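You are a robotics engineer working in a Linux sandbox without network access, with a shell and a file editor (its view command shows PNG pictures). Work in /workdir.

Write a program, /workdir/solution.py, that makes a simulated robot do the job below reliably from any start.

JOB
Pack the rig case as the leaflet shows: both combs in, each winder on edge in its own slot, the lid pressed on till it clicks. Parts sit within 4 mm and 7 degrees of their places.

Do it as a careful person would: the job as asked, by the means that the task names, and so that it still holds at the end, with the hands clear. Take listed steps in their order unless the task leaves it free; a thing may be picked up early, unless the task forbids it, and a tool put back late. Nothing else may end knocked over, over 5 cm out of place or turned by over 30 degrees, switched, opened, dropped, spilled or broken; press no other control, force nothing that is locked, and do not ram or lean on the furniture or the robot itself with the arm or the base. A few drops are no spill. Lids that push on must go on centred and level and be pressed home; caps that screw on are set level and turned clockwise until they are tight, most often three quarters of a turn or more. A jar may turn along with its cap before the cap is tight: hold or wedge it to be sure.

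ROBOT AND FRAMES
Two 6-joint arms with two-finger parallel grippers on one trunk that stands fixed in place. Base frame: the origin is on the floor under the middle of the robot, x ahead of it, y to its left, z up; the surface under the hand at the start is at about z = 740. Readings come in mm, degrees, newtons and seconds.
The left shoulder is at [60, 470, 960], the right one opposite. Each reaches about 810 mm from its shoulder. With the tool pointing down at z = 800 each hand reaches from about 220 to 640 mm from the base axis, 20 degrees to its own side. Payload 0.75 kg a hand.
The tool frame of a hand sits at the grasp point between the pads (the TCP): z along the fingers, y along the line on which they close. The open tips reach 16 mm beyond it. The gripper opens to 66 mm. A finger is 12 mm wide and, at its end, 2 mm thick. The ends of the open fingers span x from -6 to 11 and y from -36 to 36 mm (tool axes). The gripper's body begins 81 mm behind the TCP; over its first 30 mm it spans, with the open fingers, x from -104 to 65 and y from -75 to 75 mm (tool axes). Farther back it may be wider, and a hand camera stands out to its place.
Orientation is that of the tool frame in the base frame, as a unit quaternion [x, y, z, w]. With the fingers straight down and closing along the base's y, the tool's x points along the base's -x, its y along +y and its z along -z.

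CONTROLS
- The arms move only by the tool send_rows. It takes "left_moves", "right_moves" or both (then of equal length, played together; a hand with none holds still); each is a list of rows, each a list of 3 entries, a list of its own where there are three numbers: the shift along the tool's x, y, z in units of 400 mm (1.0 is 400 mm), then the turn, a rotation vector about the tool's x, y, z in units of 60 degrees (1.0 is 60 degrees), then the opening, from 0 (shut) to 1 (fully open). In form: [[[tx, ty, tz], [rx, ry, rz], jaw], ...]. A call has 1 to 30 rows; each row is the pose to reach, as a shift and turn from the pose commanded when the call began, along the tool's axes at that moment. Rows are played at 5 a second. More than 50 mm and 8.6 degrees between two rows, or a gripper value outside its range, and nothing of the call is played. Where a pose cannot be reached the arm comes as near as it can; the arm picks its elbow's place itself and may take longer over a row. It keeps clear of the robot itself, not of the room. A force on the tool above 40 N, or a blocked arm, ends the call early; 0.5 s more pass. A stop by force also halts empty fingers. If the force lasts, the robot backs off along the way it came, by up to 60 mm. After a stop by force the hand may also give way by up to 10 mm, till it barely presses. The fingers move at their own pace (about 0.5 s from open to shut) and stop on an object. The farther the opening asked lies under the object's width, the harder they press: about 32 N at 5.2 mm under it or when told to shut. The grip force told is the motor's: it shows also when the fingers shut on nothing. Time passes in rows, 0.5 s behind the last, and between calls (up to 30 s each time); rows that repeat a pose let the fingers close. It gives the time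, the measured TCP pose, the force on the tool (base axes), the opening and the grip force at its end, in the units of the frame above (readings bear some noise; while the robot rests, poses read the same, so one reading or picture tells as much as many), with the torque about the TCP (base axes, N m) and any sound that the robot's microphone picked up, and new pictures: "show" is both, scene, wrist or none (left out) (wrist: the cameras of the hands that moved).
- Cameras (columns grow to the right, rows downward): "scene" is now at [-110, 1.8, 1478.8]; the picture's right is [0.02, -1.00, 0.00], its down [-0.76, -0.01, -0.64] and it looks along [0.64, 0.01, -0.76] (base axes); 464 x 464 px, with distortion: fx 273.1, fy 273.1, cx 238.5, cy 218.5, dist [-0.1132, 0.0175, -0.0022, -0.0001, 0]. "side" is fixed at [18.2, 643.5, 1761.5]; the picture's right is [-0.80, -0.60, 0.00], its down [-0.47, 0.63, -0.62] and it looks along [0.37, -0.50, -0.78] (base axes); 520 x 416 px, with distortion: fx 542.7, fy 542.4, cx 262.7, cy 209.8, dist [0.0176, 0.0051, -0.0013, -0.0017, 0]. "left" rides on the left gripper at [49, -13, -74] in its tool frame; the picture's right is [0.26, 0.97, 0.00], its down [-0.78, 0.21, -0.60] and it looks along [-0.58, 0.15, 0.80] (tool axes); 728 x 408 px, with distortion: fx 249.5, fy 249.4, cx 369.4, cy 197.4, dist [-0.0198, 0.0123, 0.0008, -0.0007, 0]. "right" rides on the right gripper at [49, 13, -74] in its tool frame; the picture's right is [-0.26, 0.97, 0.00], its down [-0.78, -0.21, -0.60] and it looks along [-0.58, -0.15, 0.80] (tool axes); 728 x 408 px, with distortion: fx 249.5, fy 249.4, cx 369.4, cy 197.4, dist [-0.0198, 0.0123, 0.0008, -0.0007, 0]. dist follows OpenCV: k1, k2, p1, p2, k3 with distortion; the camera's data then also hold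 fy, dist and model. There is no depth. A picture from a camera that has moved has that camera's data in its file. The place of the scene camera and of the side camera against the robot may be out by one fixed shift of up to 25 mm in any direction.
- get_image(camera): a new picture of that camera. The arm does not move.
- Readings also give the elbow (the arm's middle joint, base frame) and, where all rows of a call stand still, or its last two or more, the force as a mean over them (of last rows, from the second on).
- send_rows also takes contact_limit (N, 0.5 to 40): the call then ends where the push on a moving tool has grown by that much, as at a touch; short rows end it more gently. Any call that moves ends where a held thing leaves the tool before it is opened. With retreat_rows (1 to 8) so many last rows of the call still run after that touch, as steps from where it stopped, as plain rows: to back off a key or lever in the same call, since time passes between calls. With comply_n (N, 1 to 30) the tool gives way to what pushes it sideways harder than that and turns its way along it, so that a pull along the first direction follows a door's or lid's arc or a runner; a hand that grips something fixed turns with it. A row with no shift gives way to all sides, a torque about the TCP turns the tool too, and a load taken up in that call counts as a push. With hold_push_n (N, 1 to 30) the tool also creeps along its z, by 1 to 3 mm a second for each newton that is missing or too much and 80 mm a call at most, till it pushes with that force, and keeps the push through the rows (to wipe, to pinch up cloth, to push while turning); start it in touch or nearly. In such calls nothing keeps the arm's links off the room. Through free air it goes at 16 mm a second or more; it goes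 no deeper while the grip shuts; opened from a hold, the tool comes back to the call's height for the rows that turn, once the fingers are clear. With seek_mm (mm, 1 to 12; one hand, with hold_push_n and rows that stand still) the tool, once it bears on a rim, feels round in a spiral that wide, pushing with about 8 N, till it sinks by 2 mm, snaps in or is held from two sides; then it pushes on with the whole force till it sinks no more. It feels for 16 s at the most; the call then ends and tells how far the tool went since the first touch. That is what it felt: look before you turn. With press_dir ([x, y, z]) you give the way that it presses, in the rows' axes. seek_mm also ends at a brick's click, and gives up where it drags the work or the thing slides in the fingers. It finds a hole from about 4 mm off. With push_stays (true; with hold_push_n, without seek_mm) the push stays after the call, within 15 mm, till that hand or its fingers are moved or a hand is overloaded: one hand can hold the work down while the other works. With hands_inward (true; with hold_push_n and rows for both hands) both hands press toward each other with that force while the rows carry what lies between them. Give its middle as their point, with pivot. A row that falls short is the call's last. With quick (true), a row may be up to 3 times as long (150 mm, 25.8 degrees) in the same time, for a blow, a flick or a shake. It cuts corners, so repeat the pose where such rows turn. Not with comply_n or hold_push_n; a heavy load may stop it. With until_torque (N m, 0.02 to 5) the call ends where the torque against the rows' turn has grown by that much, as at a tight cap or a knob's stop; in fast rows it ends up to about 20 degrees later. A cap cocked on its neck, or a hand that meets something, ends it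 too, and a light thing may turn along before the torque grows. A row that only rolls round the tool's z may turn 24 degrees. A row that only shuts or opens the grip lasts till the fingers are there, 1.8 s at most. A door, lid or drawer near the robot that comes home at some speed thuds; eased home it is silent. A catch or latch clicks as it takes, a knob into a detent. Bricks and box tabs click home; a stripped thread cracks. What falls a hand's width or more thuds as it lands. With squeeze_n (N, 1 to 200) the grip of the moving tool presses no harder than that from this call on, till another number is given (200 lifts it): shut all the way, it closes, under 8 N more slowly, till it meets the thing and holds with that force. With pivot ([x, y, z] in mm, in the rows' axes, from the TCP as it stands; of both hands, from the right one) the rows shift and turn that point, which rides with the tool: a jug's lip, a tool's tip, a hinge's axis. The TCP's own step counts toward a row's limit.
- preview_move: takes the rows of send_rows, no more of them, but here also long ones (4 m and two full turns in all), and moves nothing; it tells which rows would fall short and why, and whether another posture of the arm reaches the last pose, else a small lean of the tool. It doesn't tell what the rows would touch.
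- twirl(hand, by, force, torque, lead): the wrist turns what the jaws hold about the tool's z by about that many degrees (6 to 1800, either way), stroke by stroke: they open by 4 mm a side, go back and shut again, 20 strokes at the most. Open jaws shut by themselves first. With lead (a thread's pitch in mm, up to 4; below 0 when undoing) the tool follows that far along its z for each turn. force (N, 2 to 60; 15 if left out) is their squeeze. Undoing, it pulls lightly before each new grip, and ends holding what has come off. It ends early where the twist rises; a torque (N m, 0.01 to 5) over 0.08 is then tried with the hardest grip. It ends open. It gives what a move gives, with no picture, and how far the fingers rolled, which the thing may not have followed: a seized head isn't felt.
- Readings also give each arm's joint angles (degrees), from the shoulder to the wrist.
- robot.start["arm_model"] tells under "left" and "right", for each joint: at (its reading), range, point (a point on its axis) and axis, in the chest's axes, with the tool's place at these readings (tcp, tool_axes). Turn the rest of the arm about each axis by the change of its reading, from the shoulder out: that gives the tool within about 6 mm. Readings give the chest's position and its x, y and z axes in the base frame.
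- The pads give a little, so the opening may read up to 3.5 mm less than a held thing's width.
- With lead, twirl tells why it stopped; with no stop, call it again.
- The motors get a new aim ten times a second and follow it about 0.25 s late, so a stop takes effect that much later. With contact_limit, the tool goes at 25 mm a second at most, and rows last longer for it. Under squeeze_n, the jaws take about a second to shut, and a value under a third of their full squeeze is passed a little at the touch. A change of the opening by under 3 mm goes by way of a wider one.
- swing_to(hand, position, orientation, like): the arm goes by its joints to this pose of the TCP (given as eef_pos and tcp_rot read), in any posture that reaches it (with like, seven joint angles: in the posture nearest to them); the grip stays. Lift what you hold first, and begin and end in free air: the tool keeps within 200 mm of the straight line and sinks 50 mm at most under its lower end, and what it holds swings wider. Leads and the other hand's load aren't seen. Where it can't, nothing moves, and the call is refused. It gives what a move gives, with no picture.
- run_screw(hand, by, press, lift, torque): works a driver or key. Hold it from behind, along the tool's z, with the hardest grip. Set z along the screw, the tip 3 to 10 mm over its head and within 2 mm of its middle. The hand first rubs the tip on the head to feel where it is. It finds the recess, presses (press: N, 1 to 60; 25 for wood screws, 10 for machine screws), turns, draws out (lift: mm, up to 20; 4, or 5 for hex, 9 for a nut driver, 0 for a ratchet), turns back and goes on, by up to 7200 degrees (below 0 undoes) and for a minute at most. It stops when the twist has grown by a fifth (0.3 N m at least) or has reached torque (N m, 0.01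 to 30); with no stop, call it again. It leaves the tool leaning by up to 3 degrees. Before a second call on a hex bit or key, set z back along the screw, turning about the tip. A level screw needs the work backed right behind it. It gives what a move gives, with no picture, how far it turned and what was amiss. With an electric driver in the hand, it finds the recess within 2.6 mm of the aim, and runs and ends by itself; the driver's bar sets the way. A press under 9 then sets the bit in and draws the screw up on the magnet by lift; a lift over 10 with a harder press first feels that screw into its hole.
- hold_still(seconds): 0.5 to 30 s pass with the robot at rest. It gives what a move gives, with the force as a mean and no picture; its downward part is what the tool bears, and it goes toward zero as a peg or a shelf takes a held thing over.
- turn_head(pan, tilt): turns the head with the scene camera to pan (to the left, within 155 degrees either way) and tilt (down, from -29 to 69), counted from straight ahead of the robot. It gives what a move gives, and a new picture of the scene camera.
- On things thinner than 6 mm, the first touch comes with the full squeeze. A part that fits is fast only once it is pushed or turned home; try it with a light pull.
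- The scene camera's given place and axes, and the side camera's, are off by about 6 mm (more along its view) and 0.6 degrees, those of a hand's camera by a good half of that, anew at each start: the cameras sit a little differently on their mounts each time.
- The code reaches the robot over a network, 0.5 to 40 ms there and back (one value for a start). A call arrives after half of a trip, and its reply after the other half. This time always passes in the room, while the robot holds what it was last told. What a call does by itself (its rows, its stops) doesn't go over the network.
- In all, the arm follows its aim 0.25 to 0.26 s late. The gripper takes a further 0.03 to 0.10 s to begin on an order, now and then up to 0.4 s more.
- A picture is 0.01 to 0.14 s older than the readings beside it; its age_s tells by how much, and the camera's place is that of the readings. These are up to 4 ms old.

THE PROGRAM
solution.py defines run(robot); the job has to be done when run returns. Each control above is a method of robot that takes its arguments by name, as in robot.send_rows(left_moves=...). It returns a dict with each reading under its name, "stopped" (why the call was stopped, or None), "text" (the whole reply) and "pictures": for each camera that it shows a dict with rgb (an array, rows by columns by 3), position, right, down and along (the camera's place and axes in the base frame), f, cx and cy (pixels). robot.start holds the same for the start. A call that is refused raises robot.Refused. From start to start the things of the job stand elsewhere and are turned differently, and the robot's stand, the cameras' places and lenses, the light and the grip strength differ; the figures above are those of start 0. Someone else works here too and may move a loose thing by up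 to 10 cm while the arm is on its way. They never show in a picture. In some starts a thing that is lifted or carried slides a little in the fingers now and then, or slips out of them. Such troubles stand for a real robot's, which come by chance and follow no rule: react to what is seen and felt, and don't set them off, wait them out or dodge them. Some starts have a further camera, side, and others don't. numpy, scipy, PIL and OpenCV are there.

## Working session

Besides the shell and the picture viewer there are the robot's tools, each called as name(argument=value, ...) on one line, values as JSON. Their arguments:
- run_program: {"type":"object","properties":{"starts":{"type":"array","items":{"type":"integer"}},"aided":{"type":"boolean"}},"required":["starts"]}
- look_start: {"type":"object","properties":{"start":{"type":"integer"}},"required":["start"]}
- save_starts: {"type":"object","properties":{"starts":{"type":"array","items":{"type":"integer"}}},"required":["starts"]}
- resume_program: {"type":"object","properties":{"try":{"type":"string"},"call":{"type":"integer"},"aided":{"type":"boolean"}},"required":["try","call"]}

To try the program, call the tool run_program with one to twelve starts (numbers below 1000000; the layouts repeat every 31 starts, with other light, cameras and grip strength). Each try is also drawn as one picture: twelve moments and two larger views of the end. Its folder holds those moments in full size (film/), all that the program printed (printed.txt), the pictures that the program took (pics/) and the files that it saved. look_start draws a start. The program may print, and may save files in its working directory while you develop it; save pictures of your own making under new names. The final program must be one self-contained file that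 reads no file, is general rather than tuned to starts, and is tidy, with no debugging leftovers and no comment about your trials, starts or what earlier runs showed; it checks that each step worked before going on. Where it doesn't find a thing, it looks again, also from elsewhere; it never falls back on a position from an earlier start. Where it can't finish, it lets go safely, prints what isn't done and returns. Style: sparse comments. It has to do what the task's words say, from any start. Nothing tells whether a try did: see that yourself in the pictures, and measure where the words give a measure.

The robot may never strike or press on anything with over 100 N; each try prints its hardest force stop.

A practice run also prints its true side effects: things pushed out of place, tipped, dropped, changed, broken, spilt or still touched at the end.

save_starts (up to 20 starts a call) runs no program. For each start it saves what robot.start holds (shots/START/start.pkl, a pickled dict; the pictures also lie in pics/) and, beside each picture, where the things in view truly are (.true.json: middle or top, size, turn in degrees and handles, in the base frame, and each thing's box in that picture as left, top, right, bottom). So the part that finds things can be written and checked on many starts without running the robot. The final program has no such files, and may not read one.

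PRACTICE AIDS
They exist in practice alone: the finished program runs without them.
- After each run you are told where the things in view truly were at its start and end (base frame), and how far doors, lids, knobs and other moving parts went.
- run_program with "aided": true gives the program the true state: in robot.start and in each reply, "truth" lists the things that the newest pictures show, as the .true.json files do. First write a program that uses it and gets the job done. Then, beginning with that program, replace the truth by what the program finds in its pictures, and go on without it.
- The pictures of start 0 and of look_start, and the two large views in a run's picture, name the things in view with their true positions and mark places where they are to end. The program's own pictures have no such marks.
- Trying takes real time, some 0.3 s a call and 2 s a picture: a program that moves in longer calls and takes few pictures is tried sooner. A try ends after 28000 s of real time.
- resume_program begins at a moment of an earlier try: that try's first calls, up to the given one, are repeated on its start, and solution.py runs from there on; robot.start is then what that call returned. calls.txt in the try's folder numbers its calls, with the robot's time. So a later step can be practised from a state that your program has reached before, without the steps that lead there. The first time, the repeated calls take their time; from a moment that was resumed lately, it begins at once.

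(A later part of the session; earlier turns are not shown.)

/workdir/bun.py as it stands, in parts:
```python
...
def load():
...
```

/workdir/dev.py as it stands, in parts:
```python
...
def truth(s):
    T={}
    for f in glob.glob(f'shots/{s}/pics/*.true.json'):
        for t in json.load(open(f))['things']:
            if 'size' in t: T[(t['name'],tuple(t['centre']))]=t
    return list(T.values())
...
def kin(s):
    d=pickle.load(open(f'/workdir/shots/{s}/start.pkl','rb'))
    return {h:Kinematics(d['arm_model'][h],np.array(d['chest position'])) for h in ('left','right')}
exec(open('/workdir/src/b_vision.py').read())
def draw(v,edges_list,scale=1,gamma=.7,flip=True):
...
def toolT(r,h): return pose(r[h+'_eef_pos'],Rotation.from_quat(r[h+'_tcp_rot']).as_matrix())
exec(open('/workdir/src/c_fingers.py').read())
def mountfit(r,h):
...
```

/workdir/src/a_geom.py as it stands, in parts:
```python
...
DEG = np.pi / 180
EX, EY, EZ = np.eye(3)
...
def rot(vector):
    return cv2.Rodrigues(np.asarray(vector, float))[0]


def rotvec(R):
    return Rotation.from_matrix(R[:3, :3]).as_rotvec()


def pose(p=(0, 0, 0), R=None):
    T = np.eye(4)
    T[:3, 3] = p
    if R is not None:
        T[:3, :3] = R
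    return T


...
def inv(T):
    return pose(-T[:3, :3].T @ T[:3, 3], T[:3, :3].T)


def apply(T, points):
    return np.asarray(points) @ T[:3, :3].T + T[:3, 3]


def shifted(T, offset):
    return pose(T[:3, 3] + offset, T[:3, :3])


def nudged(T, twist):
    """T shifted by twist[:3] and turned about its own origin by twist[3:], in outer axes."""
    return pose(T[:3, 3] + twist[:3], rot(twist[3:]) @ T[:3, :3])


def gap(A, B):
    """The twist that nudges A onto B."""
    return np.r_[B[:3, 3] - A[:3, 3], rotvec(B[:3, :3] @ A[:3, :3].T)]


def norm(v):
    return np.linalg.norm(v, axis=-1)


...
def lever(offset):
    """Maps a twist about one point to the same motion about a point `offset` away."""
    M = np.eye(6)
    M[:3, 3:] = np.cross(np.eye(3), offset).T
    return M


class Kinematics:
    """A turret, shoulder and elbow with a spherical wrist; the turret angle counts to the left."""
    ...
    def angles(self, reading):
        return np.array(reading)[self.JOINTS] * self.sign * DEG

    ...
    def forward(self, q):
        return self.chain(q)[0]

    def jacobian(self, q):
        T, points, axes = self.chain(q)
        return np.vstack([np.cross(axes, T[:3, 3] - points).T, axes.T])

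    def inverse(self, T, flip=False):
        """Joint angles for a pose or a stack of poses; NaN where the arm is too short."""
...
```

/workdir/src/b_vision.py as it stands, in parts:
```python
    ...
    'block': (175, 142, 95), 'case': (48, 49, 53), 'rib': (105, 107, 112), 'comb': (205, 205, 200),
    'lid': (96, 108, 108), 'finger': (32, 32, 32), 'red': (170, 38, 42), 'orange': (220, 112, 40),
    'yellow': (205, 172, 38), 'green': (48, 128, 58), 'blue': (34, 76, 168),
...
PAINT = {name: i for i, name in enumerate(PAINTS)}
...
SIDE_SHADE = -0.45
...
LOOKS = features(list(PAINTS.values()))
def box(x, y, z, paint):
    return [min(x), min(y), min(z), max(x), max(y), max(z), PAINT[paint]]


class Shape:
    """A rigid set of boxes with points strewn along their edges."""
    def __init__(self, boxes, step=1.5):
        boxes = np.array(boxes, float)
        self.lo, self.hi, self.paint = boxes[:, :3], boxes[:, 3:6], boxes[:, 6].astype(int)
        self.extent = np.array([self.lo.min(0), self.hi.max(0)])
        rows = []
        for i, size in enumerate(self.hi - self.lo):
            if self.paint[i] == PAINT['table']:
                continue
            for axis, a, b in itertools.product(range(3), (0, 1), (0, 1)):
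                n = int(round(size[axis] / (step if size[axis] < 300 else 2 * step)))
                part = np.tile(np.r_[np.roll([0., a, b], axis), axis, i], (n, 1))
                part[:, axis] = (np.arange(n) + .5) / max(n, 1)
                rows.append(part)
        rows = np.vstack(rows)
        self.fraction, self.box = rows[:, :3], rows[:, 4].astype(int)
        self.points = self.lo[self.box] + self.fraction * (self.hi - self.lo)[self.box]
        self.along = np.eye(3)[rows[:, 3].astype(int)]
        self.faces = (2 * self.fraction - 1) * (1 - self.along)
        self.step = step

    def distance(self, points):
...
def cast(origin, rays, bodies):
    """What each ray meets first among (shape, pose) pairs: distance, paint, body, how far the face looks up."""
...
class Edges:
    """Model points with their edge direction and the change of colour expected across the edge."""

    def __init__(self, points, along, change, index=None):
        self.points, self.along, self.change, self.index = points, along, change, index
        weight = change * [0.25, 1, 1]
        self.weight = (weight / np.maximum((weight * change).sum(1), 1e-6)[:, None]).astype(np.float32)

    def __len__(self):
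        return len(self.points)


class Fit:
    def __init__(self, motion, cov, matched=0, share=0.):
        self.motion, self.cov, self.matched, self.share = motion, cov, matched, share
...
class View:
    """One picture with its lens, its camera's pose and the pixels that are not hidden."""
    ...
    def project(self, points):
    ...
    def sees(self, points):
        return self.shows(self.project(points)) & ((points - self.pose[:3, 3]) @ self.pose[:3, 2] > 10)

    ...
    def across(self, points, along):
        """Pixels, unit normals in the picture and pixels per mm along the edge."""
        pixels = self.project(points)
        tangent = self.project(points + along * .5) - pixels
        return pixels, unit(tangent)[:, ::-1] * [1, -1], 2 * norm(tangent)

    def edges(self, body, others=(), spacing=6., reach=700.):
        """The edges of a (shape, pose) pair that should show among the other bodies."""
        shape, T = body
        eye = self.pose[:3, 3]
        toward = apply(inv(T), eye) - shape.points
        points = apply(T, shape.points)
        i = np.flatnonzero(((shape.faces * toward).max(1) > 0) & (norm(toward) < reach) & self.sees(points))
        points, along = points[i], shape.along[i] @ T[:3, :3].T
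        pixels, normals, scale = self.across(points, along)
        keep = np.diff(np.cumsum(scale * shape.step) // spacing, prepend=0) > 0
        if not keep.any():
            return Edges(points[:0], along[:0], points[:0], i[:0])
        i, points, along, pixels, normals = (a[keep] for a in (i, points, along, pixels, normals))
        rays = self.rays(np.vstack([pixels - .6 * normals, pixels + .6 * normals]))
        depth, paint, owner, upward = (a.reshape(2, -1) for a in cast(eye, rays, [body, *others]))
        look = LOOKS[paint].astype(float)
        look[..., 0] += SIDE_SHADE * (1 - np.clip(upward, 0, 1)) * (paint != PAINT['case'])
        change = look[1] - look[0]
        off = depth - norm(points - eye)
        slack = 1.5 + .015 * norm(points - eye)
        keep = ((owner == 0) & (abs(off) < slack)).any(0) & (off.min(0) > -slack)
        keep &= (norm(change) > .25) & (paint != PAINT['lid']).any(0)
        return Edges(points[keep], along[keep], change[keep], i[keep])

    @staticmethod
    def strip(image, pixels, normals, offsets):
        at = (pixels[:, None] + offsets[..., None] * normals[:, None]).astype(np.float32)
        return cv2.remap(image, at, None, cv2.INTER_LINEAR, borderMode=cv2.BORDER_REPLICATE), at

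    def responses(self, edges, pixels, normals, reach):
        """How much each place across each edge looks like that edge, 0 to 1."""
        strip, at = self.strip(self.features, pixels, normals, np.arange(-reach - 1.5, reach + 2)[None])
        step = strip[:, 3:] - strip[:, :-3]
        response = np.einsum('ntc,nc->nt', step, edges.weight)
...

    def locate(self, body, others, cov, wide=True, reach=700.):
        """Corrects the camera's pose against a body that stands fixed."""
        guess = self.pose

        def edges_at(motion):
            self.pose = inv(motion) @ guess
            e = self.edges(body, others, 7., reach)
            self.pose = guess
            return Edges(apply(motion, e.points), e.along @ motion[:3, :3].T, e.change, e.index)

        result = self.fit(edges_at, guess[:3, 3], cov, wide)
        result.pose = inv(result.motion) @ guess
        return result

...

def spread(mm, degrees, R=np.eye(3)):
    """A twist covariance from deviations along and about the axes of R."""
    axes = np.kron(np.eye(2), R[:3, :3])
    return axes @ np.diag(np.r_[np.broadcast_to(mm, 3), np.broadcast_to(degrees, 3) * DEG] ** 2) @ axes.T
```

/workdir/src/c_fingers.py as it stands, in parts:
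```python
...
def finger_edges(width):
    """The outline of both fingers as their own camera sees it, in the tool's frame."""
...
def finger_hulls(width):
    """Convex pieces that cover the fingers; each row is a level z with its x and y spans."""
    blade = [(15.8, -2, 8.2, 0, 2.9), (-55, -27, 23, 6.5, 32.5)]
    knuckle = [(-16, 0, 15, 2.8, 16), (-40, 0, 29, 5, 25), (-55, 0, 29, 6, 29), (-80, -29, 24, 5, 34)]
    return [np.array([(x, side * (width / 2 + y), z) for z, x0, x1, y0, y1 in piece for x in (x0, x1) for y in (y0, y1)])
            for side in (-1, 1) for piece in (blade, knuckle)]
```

View /workdir/v/a.png

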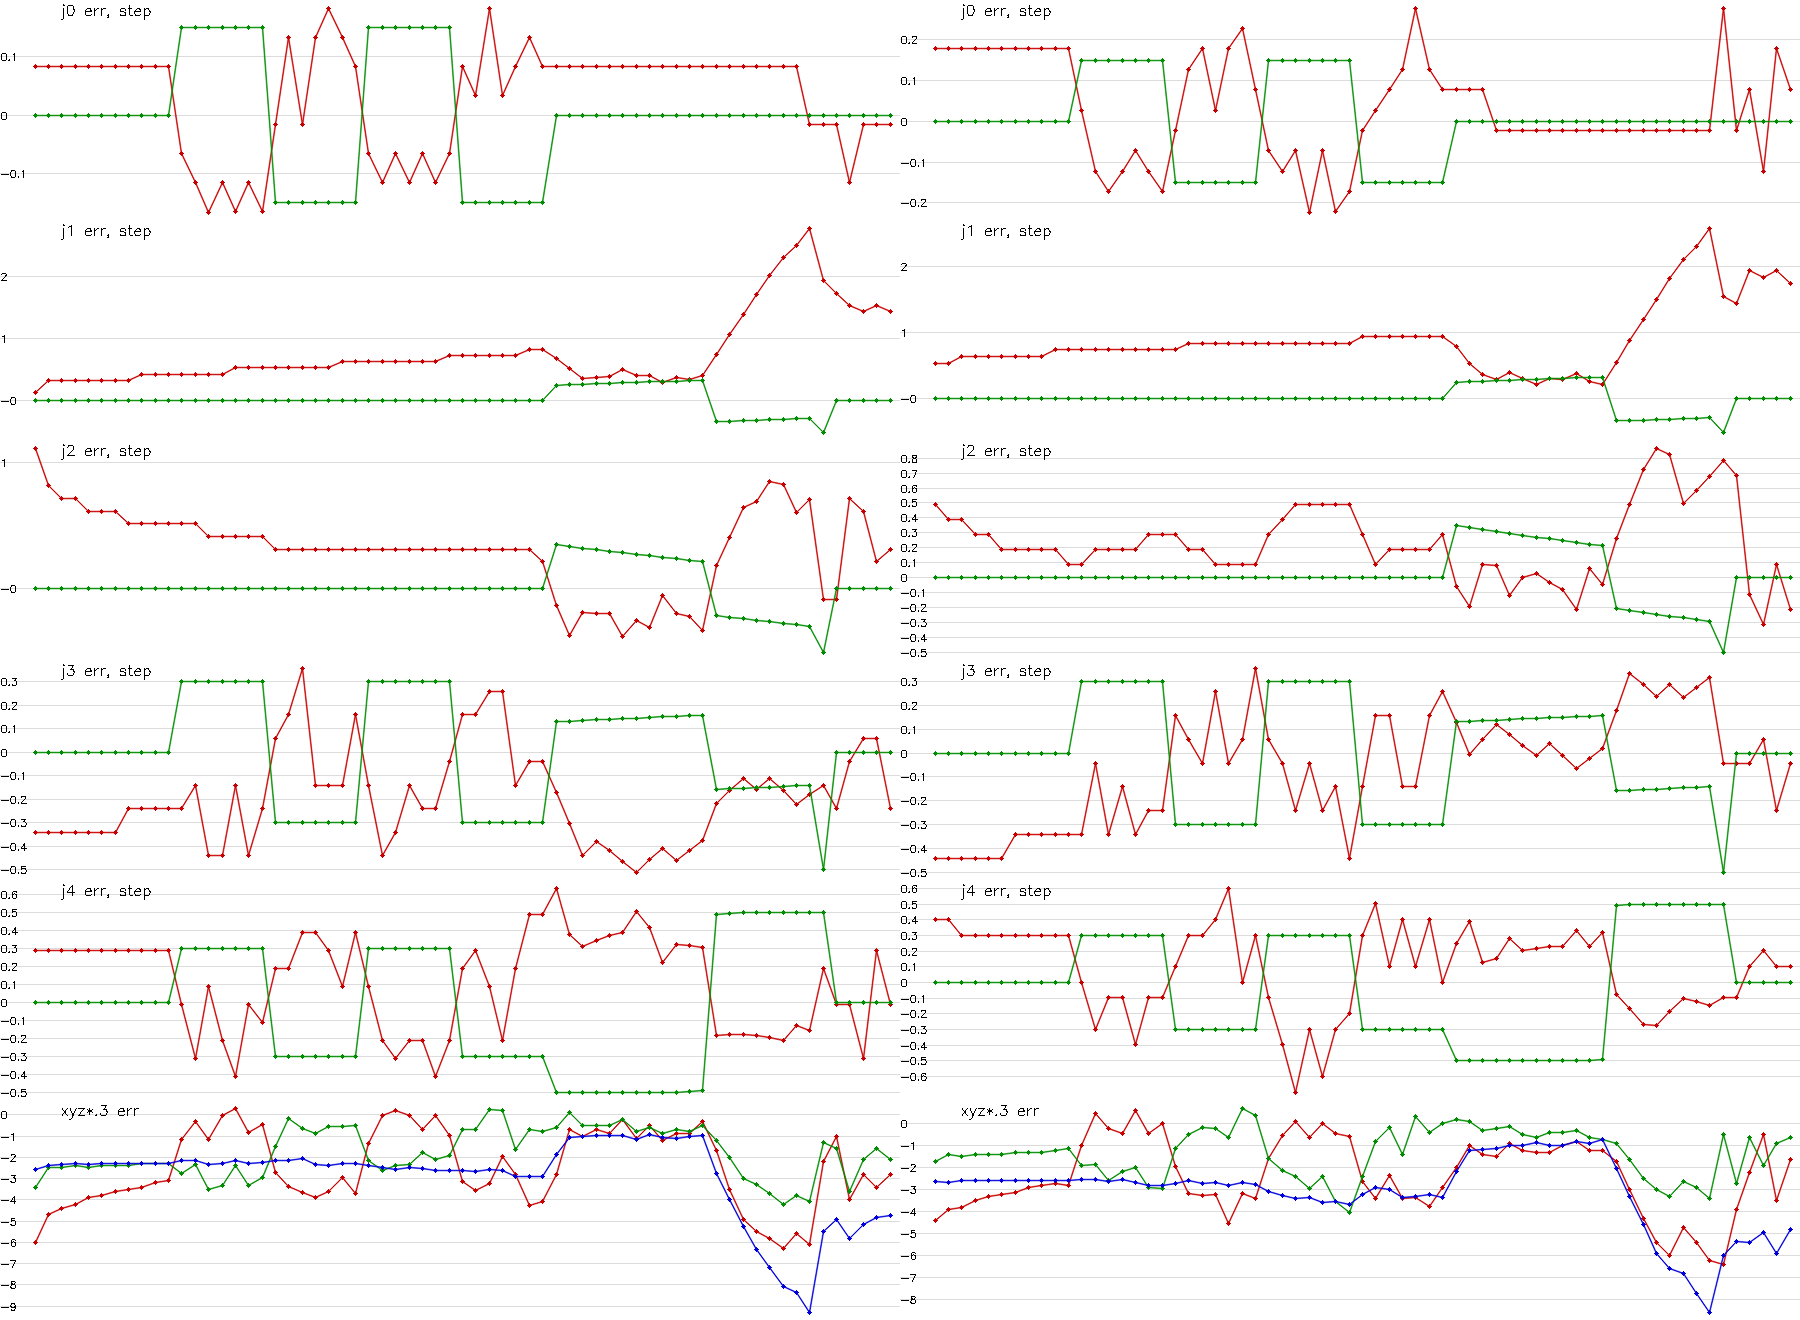

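```bash
cd /workdir; df -h . | tail -1
python3 - <<'E'
import re
s=open('src/b_vision.py').read()
a=s.index('    def edges(self, body'); b=s.index('    @staticmethod\n    def strip')
s=s[:a]+'''    def edges(self, bodies, others=(), spacing=6., reach=700.):
        """The edges of the (shape, pose) pairs that should show among the others."""
        eye, found = self.pose[:3, 3], []
        for shape, T in bodies:
            toward, points = apply(inv(T), eye) - shape.points, apply(T, shape.points)
            i = ((shape.faces * toward).max(1) > 0) & (norm(toward) < reach) & self.sees(points)
            points, along = points[i], shape.along[i] @ T[:3, :3].T
            pixels, normals, scale = self.across(points, along)
            keep = np.diff(np.cumsum(scale * shape.step[i]) // spacing, prepend=0) > 0
            found.append([a[keep] for a in (points, along, pixels, normals)])
        points, along, pixels, normals = (np.vstack(a) for a in zip(*found))
        if not len(points):
            return Edges(points, along, points)
        rays = self.rays(np.vstack([pixels - .6 * normals, pixels + .6 * normals]))
        depth, paint, owner, upward = (a.reshape(2, -1) for a in cast(eye, rays, [*bodies, *others]))
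        look = LOOKS[paint].astype(float)
        look[..., 0] += SIDE_SHADE * (1 - np.clip(upward, 0, 1)) * (paint != PAINT['case'])
        change = look[1] - look[0]
        off = depth - norm(points - eye)
        slack = 1.5 + .015 * norm(points - eye)
        keep = ((owner < len(bodies)) & (abs(off) < slack)).any(0) & (off.min(0) > -slack)
        keep &= norm(change) > .25
        return Edges(points[keep], along[keep], change[keep])

'''+s[b:]
a=s.index('    def locate(self'); b=s.index('def spread(')
s=s[:a]+'''    def locate(self, bodies, others, cov, wide=True, reach=700., spacing=7.):
        """Corrects the camera's pose against bodies that stand still."""
        guess = self.pose

        def edges_at(motion):
            self.pose = inv(motion) @ guess
            edges = self.edges(bodies, others, spacing, reach)
            self.pose = guess
            return edges.moved(motion)

        result = self.fit(edges_at, guess[:3, 3], cov, wide)
        result.pose = inv(result.motion) @ guess
        return result

    def track(self, body, others, cov, wide=True, spacing=4.):
        """Corrects a body's pose."""
        shape, T = body
        result = self.fit(lambda motion: self.edges([(shape, motion @ T)], others, spacing), T[:3, 3], cov, wide)
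        result.pose = result.motion @ T
        return result


'''+s[b:]
s=s.replace('''    def __init__(self, points, along, change, index=None):
        self.points, self.along, self.change, self.index = points, along, change, index
''','''    def __init__(self, points, along, change):
        self.points, self.along, self.change = points, along, change
''').replace('''        return len(self.points)
''','''        return len(self.points)

    def moved(self, T):
        return Edges(apply(T, self.points), self.along @ T[:3, :3].T, self.change)
''').replace('''                n = int(round(size[axis] / (step if size[axis] < 300 else 2 * step)))
                part = np.tile(np.r_[np.roll([0., a, b], axis), axis, i], (n, 1))
''','''                pitch = step if size[axis] < 300 else 2 * step
                n = int(round(size[axis] / pitch))
                part = np.tile(np.r_[np.roll([0., a, b], axis), axis, i, pitch], (n, 1))
''').replace('''        self.fraction, self.box = rows[:, :3], rows[:, 4].astype(int)
        self.points = self.lo[self.box] + self.fraction * (self.hi - self.lo)[self.box]
''','''        fraction, owner = rows[:, :3], rows[:, 4].astype(int)
        self.points = self.lo[owner] + fraction * (self.hi - self.lo)[owner]
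''').replace('(2 * self.fraction - 1)','(2 * fraction - 1)').replace('self.step = step\n','self.step = rows[:, 5]\n')
s=s.replace("'finger': (32, 32, 32)","'paper': (210, 210, 210)")
open('src/b_vision.py','w').write(s)
s=open('src/c_fingers.py').read()
s=s.replace("knuckle = [(-16, 0, 15, 2.8, 16), (-40, 0, 29, 5, 25), (-55, 0, 29, 6, 29), (-80, -29, 24, 5, 34)]","knuckle = [(-22, 0, 16, 3.5, 18), (-42, 0, 26, 5.5, 26), (-55, 0, 27, 6, 29), (-80, -29, 22, 5, 34)]")
open('src/c_fingers.py','w').write(s)
E
cat > src/d_kit.py <<'E'


# ---------------------------------------------------------------- the kit

COLOURS = ('red', 'orange', 'yellow', 'green', 'blue')
SIDES = (-1, 1)
TABLE_HEIGHT = 740.
BOARD_THICKNESS = 12.
BAY = {'long': 45.65, 'short': -68.85}
SLOT_PITCH = 26.
CASE_FLOOR, CASE_FLANGE, CASE_RIM = 2.5, 18., 24.
COMB_BASE = 3.


def board_shape():
    """The board with its racks and stops; its origin lies under the middle of the case."""
    boxes = [box((-240, 700), (-650, 750), (-40, -BOARD_THICKNESS), 'table'),
             box((-185, 135), (-390, 390), (-.4, 0), 'board'),
             box((-184.9, 134.9), (-389.9, 389.9), (-BOARD_THICKNESS, -.4), 'block')]
    for s in SIDES:
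        boxes += [box((-25 + s * 155.3, -25 + s * 154.1), (-385.3, 385.3), (-.1, .02), 'line'),
                  box((-180.3, 130.3), (s * 385.3, s * 384.1), (-.1, .02), 'line'),
                  box((-44.8, 44.8), (s * 116.6, s * 124.5), (0, 7.7), 'block')]
        boxes += [box((s * 73.5, s * 81.4), (y - 19.9, y + 19.9), (0, 7.7), 'block') for y in (-80, 80)]
        boxes += [box((x + 46 * k + s * 6.2, x + 46 * k + s * 13.7), (y - 21.8, y + 21.8), (0, 7.7), 'block')
                  for k in range(5) for x, y in ((-125, 312.5), (-91, 190.2))]
    return Shape(boxes)


def case_shape():
    boxes = [box((-72, 72), (-115, 115), (0, CASE_FLOOR), 'case'), box((-71, 71), (-25, -22), (0, 20), 'case')]
    for s in SIDES:
        boxes += [box((s * 72.3, s * 70), (-115.2, 115.2), (0, CASE_RIM), 'case'),
                  box((-72.3, 72.3), (s * 115.2, s * 113), (0, CASE_RIM), 'case'),
                  box((s * 76.45, s * 71), (-119.5, 119.5), (15, 17.7), 'case'),
                  box((-76.45, 76.45), (s * 119.5, s * 114), (15, 17.7), 'case')]
        boxes += [box((s * 70, s * 64.05), (y + t * 15.5, y + t * 18.5), (1, 15.9), 'rib')
                  for t in SIDES for y in BAY.values()]
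    return Shape(boxes)


def winder_shape(half, colour):
    rails = [box((-half, half), (-4.45, 4.45), (s * 15, s * 6.8), colour) for s in SIDES]
    return Shape(rails + [box((3.3 - half, half - 3.3), (-4.45, 4.45), (-6.8, 6.8), colour)], 1.)


def comb_shape():
    ends = [-69.4] + [k * SLOT_PITCH + s * 5.55 for k in range(-2, 3) for s in SIDES] + [69.4]
    teeth = [box(ends[i:i + 2], (-14.85, 14.85), (-5.6, 8.2), 'comb') for i in range(0, 12, 2)]
    return Shape(teeth + [box((-69.4, 69.4), (-14.85, 14.85), (-8.5, -5.6), 'comb')], 1.)


def lid_shape():
    posts = [box((s * 43.9, s * 34.7), (-4.5, 4.5), (1, 16), 'blue') for s in SIDES]
    return Shape(posts + [box((-43.9, 43.9), (-5.3, 5.3), (16, 25), 'blue'),
                          box((-119.5, 119.5), (-76.5, 76.5), (-25, 1), 'lid')], 1.)
E
cat > src/e_arm.py <<'E'


# ---------------------------------------------------------------- an arm

class Arm:
    """One arm: its readings, its last command, and a running estimate of where its tool truly is.

    The estimate's state is a shift (3), joint offsets (6), a twist of the tool (6) and a local rest (6)."""

    LOCAL = spread(.7, .15)
    JITTER = spread(.15, .05)
    SAG = np.array([0, 0, .25, 0, .05, 0]) * DEG
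    FRICTION = np.array([.11, 1.3, .45, .18, .24, .22]) * DEG

    def __init__(self, start, name):
        self.name = name
        self.side = 1 if name == 'left' else -1
        self.kin = Kinematics(start['arm_model'][name], np.array(start['chest position'], float))
        self.read(start)
        self.aim, self.jaw = self.q.copy(), 66.
        self.way = np.zeros(6)
        self.trim = np.zeros((2, 6))
        self.state = np.zeros(21)
        self.cov = np.diag(np.r_[[12, 12, 5], np.array([.8, .8, 1, 2, 2, 2]) * DEG, [.5] * 3, [.25 * DEG] * 3,
                                 np.zeros(6)] ** 2)
        self.cov[15:, 15:] = self.LOCAL
        self.anchor = self.q.copy()
        self.mount = inv(self.kin.forward(self.q)) @ View(start['pictures'][name]).pose
        self.mount_cov = spread([2.5, 2.5, 4.5], .25, self.mount)
        self.load = self.grip = self.grip_cov = None

    def read(self, reply):
        q = self.kin.angles(reply[self.name + '_joint angles'])
        told = pose(reply[self.name + '_eef_pos'], Rotation.from_quat(reply[self.name + '_tcp_rot']).as_matrix())
        J, rounding = self.kin.jacobian(q), (.04 * DEG) ** 2
        self.q = q + rounding * J.T @ np.linalg.solve(rounding * J @ J.T + spread(.07, .05), gap(self.kin.forward(q), told))
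        self.width = reply[self.name + '_grip_width']
        self.force = np.array(reply[self.name + '_ft_force'])

    def memory(self, q):
        return np.exp(-norm((q - self.anchor) * [1, 1, 1, .5, .5, .3]) / (120 * DEG))

    def tool_at(self, q):
        x = self.state
        T = self.kin.forward(q + x[3:9]) @ pose(x[9:12], rot(x[12:15]))
        return nudged(shifted(T, x[:3]), x[15:] * self.memory(q))

    @property
    def tool(self):
        return self.tool_at(self.q)

    def rough_joints(self, tools):
        T = tools @ inv(pose(self.state[9:12], rot(self.state[12:15])))
        T[..., :3, 3] -= self.state[:3]
        return self.kin.inverse(T) - self.state[3:9]

    def joints(self, tool):
        """The readings at which the tool truly has this pose."""
        q = self.rough_joints(tool)
        return q if np.isnan(q).any() else self.rough_joints(nudged(tool, -self.state[15:] * self.memory(q)))

    def camera_prior(self):
        """Brings the estimate to the present posture; gives the camera's pose, its sensitivity and its covariance."""
        keep = self.memory(self.q)
        fade = np.r_[np.ones(15), np.full(6, keep)]
        self.state, self.cov, self.anchor = self.state * fade, self.cov * np.outer(fade, fade), self.q.copy()
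        self.cov[15:, 15:] += (1 - keep ** 2) * self.LOCAL
        tool = self.tool
        camera = tool @ self.mount
        L = lever(camera[:3, 3] - tool[:3, 3])
        H = L @ np.c_[np.eye(6, 3), self.kin.jacobian(self.q + self.state[3:9]), np.kron(np.eye(2), tool[:3, :3]), np.eye(6)]
        return camera, H, H @ self.cov @ H.T + L @ self.JITTER @ L.T

    def absorb(self, H, prior, fit):
        """Takes in a fit of the camera against the fixed scene."""
        blend = self.cov @ H.T @ np.linalg.inv(np.eye(6) + fit.info @ prior)
        self.state = self.state - blend @ fit.pull
        cov = self.cov - blend @ fit.info @ H @ self.cov
        self.cov = (cov + cov.T) / 2

    def find_mount(self, view):
        """Places the camera on the hand by the outline of the fingers."""
        view.pose, edges = self.mount, finger_edges(self.width)
        fit = view.fit(edges.moved, self.mount[:3, 3], self.mount_cov + spread(.15, .01))
        if fit.share > .55:
            self.mount, self.mount_cov = inv(fit.motion) @ self.mount, fit.cov

    def lag(self, q, way):
        """How far the joints rest from their command after last turning `way` (-1 to 1 each)."""
        lag = self.SAG - way * self.FRICTION + (1 - way) / 2 * self.trim[0] + (1 + way) / 2 * self.trim[1]
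        lag[1] += .003 * DEG * (self.kin.upper * np.sin(q[1] + self.kin.bend) + self.kin.fore * np.sin(q[1] + q[2]))
        return lag

    def aims(self, path):
        """Commands that make the readings follow a path, in spite of sag and friction."""
        aims, before = [], self.q
        for q in path:
            self.way = np.clip(self.way + (q - before) / (self.FRICTION * .15 + .02 * DEG), -1, 1)
            aims.append(q - self.lag(q, self.way))
            before = q
        return aims

    def learn_lag(self, before, gain):
        turned = (self.q - before) * self.way
        surprise = np.clip(self.q - self.aim - self.lag(self.q, self.way), -.6 * DEG, .6 * DEG)
        for j in np.flatnonzero((abs(self.way) > .8) & (turned > -.05 * DEG)):
            k = int(self.way[j] > 0)
            self.trim[k, j] = np.clip(self.trim[k, j] + gain * surprise[j], -DEG, DEG)

    def rows(self, aims):
        start = inv(self.kin.forward(self.aim))
        steps = [start @ self.kin.forward(q) for q in aims]
        return [[(T[:3, 3] / 400).tolist(), (rotvec(T) / (60 * DEG)).tolist(), self.jaw / 66] for T in steps]

    def strides(self, a, b):
        """The length of a move between two postures, in longest rows."""
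        twist = self.kin.jacobian((a + b) / 2) @ (b - a)
        return max(norm(twist[:3]) / 48, norm(twist[3:]) / (8.3 * DEG), abs(b - a).max() / (12 * DEG))
E
cat > rec.py <<'E'


import os, pickle, time, traceback
_F=[None]
def log(*a):
    if _F[0] is None: _F[0]=open(os.environ.get('LOGF','log.txt'),'w')
    with np.printoptions(precision=1,suppress=True,linewidth=200):
        print('[%d %.0fs]'%(Rec.n,Rec.t),*[round(float(x),2) if isinstance(x,(float,np.floating)) else x for x in a],file=_F[0],flush=True)
class Rec:
    n=0;t=0;truth=[]
    def __init__(s,robot):
        s.r=robot;s.start=robot.start;s.Refused=robot.Refused;s.f=None if hasattr(robot,'IS_REPLAY_') and type(robot).__name__=='Replay' else open('rec.pkl','wb');s.put('start',{},s.start)
    def put(s,name,kw,r):
        if isinstance(r,dict):
            Rec.t=r.get('t',Rec.t)
            if r.get('pictures'): Rec.truth=r.get('truth',Rec.truth)
            r={**r,'pictures':{c:{k:v for k,v in p.items() if k!='rgb'} for c,p in r.get('pictures',{}).items()}}
        if s.f: pickle.dump((name,kw,r),s.f);s.f.flush()
    def __getattr__(s,name):
        def call(**kw):
            Rec.n+=1
            try: r=getattr(s.r,name)(**kw)
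            except s.Refused as e:
                s.put(name,kw,str(e)); log('REFUSED',name,e); raise
            s.put(name,kw,r)
            if r.get('stopped'): log('STOPPED',r['stopped'])
            for k in r:
                if 'sound' in k or 'hear' in k: log('SOUND',k,r[k])
            return r
        return call
def true_of(name):
    return [(t['centre'],t['yaw'],t['tilt']) for t in Rec.truth if name in t['name'] and 'yaw' in t]
cv2.setNumThreads(1)
_run=run
def run(robot):
    try: _run(Rec(robot))
    except Exception:
        log(traceback.format_exc()); print('CRASH',traceback.format_exc()[-300:])
        if type(robot).__name__=='Replay': raise
    log('cpu',time.process_time())
E
cat > exp.py <<'E'

def run(robot):
    pass
E
python3 - <<'E'
from dev import *
exec(open('src/d_kit.py').read())
B=board_shape(); C=case_shape()
def find_case(view):
    step=6.
    xs,ys=np.arange(60,1000,step),np.arange(-800,800,step)
    P=np.stack(np.meshgrid(xs,ys,[765.],indexing='ij'),-1)[:,:,0]
    top=cv2.remap(view.features,view.project(P).astype(np.float32),None,cv2.INTER_LINEAR,borderMode=cv2.BORDER_REPLICATE)
    best=[]
    for yaw in range(-30,31,5):
        u=np.stack(np.meshgrid(np.arange(-35,36)*step,np.arange(-70,71)*step,[0],indexing='ij'),-1)[:,:,0]@rot(EZ*yaw*DEG)
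        paint=np.where((abs(u[...,0])<77)&(abs(u[...,1])<120),PAINT['case'],np.where((abs(u[...,0]+25)<160)&(abs(u[...,1])<390),PAINT['board'],PAINT['table']))
        sc=cv2.matchTemplate(top*np.float32([1,1,2]),LOOKS[paint]*np.float32([1,1,2]),cv2.TM_CCOEFF_NORMED); i,j=np.unravel_index(sc.argmax(),sc.shape)
        best.append((sc[i,j],xs[i+35],ys[j+70],yaw))
    return max(best)
for s in range(34):
    d=pickle.load(open(f'shots/{s}/start.pkl','rb')); c=[t for t in truth(s) if t['name']=='rig case'][0]['centre']
    b=find_case(View(d['pictures']['scene'])); print(s,round(float(b[0]),2),b[1]-c[0],b[2]-c[1],b[3],end=' | ')
E
```

```text
/dev/vda        252G  1.7G   80G   3% /
0 0.43 -11.0 3.0 0 | 1 0.39 -9.0 -37.0 30 | 2 0.37 -33.0 15.0 0 | 3 0.45 -15.0 7.0 0 | 4 0.31 -17.0 -33.0 30 | 5 0.41 -45.0 -9.0 30 | 6 0.36 -3.0 7.0 0 | 7 0.29 3.0 -11.0 0 | 8 0.35 -9.0 -11.0 0 | 9 0.36 15.0 -25.0 0 | 10 0.35 -41.0 -3.0 30 | 11 0.37 -7.0 -19.0 0 | 12 0.36 -31.0 19.0 0 | 13 0.43 -21.0 1.0 15 | 14 0.36 -9.0 31.0 0 | 15 0.39 -27.0 19.0 0 | 16 0.42 -35.0 -9.0 25 | 17 0.36 -51.0 -25.0 30 | 18 0.42 -3.0 7.0 0 | 19 0.39 3.0 21.0 0 | 20 0.47 -3.0 -1.0 0 | 21 0.38 -9.0 -9.0 0 | 22 0.39 -15.0 11.0 0 | 23 0.36 -21.0 -3.0 0 | 24 0.35 -27.0 23.0 30 | 25 0.35 -47.0 -129.0 30 | 26 0.37 9.0 9.0 0 | 27 0.38 -5.0 -3.0 0 | 28 0.38 -21.0 -21.0 30 | 29 0.39 -11.0 27.0 0 | 30 0.32 163.0 -171.0 -15 | 31 0.37 -11.0 3.0 0 | 32 0.38 -21.0 11.0 0 | 33 0.36 -27.0 -15.0 0 | 
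```

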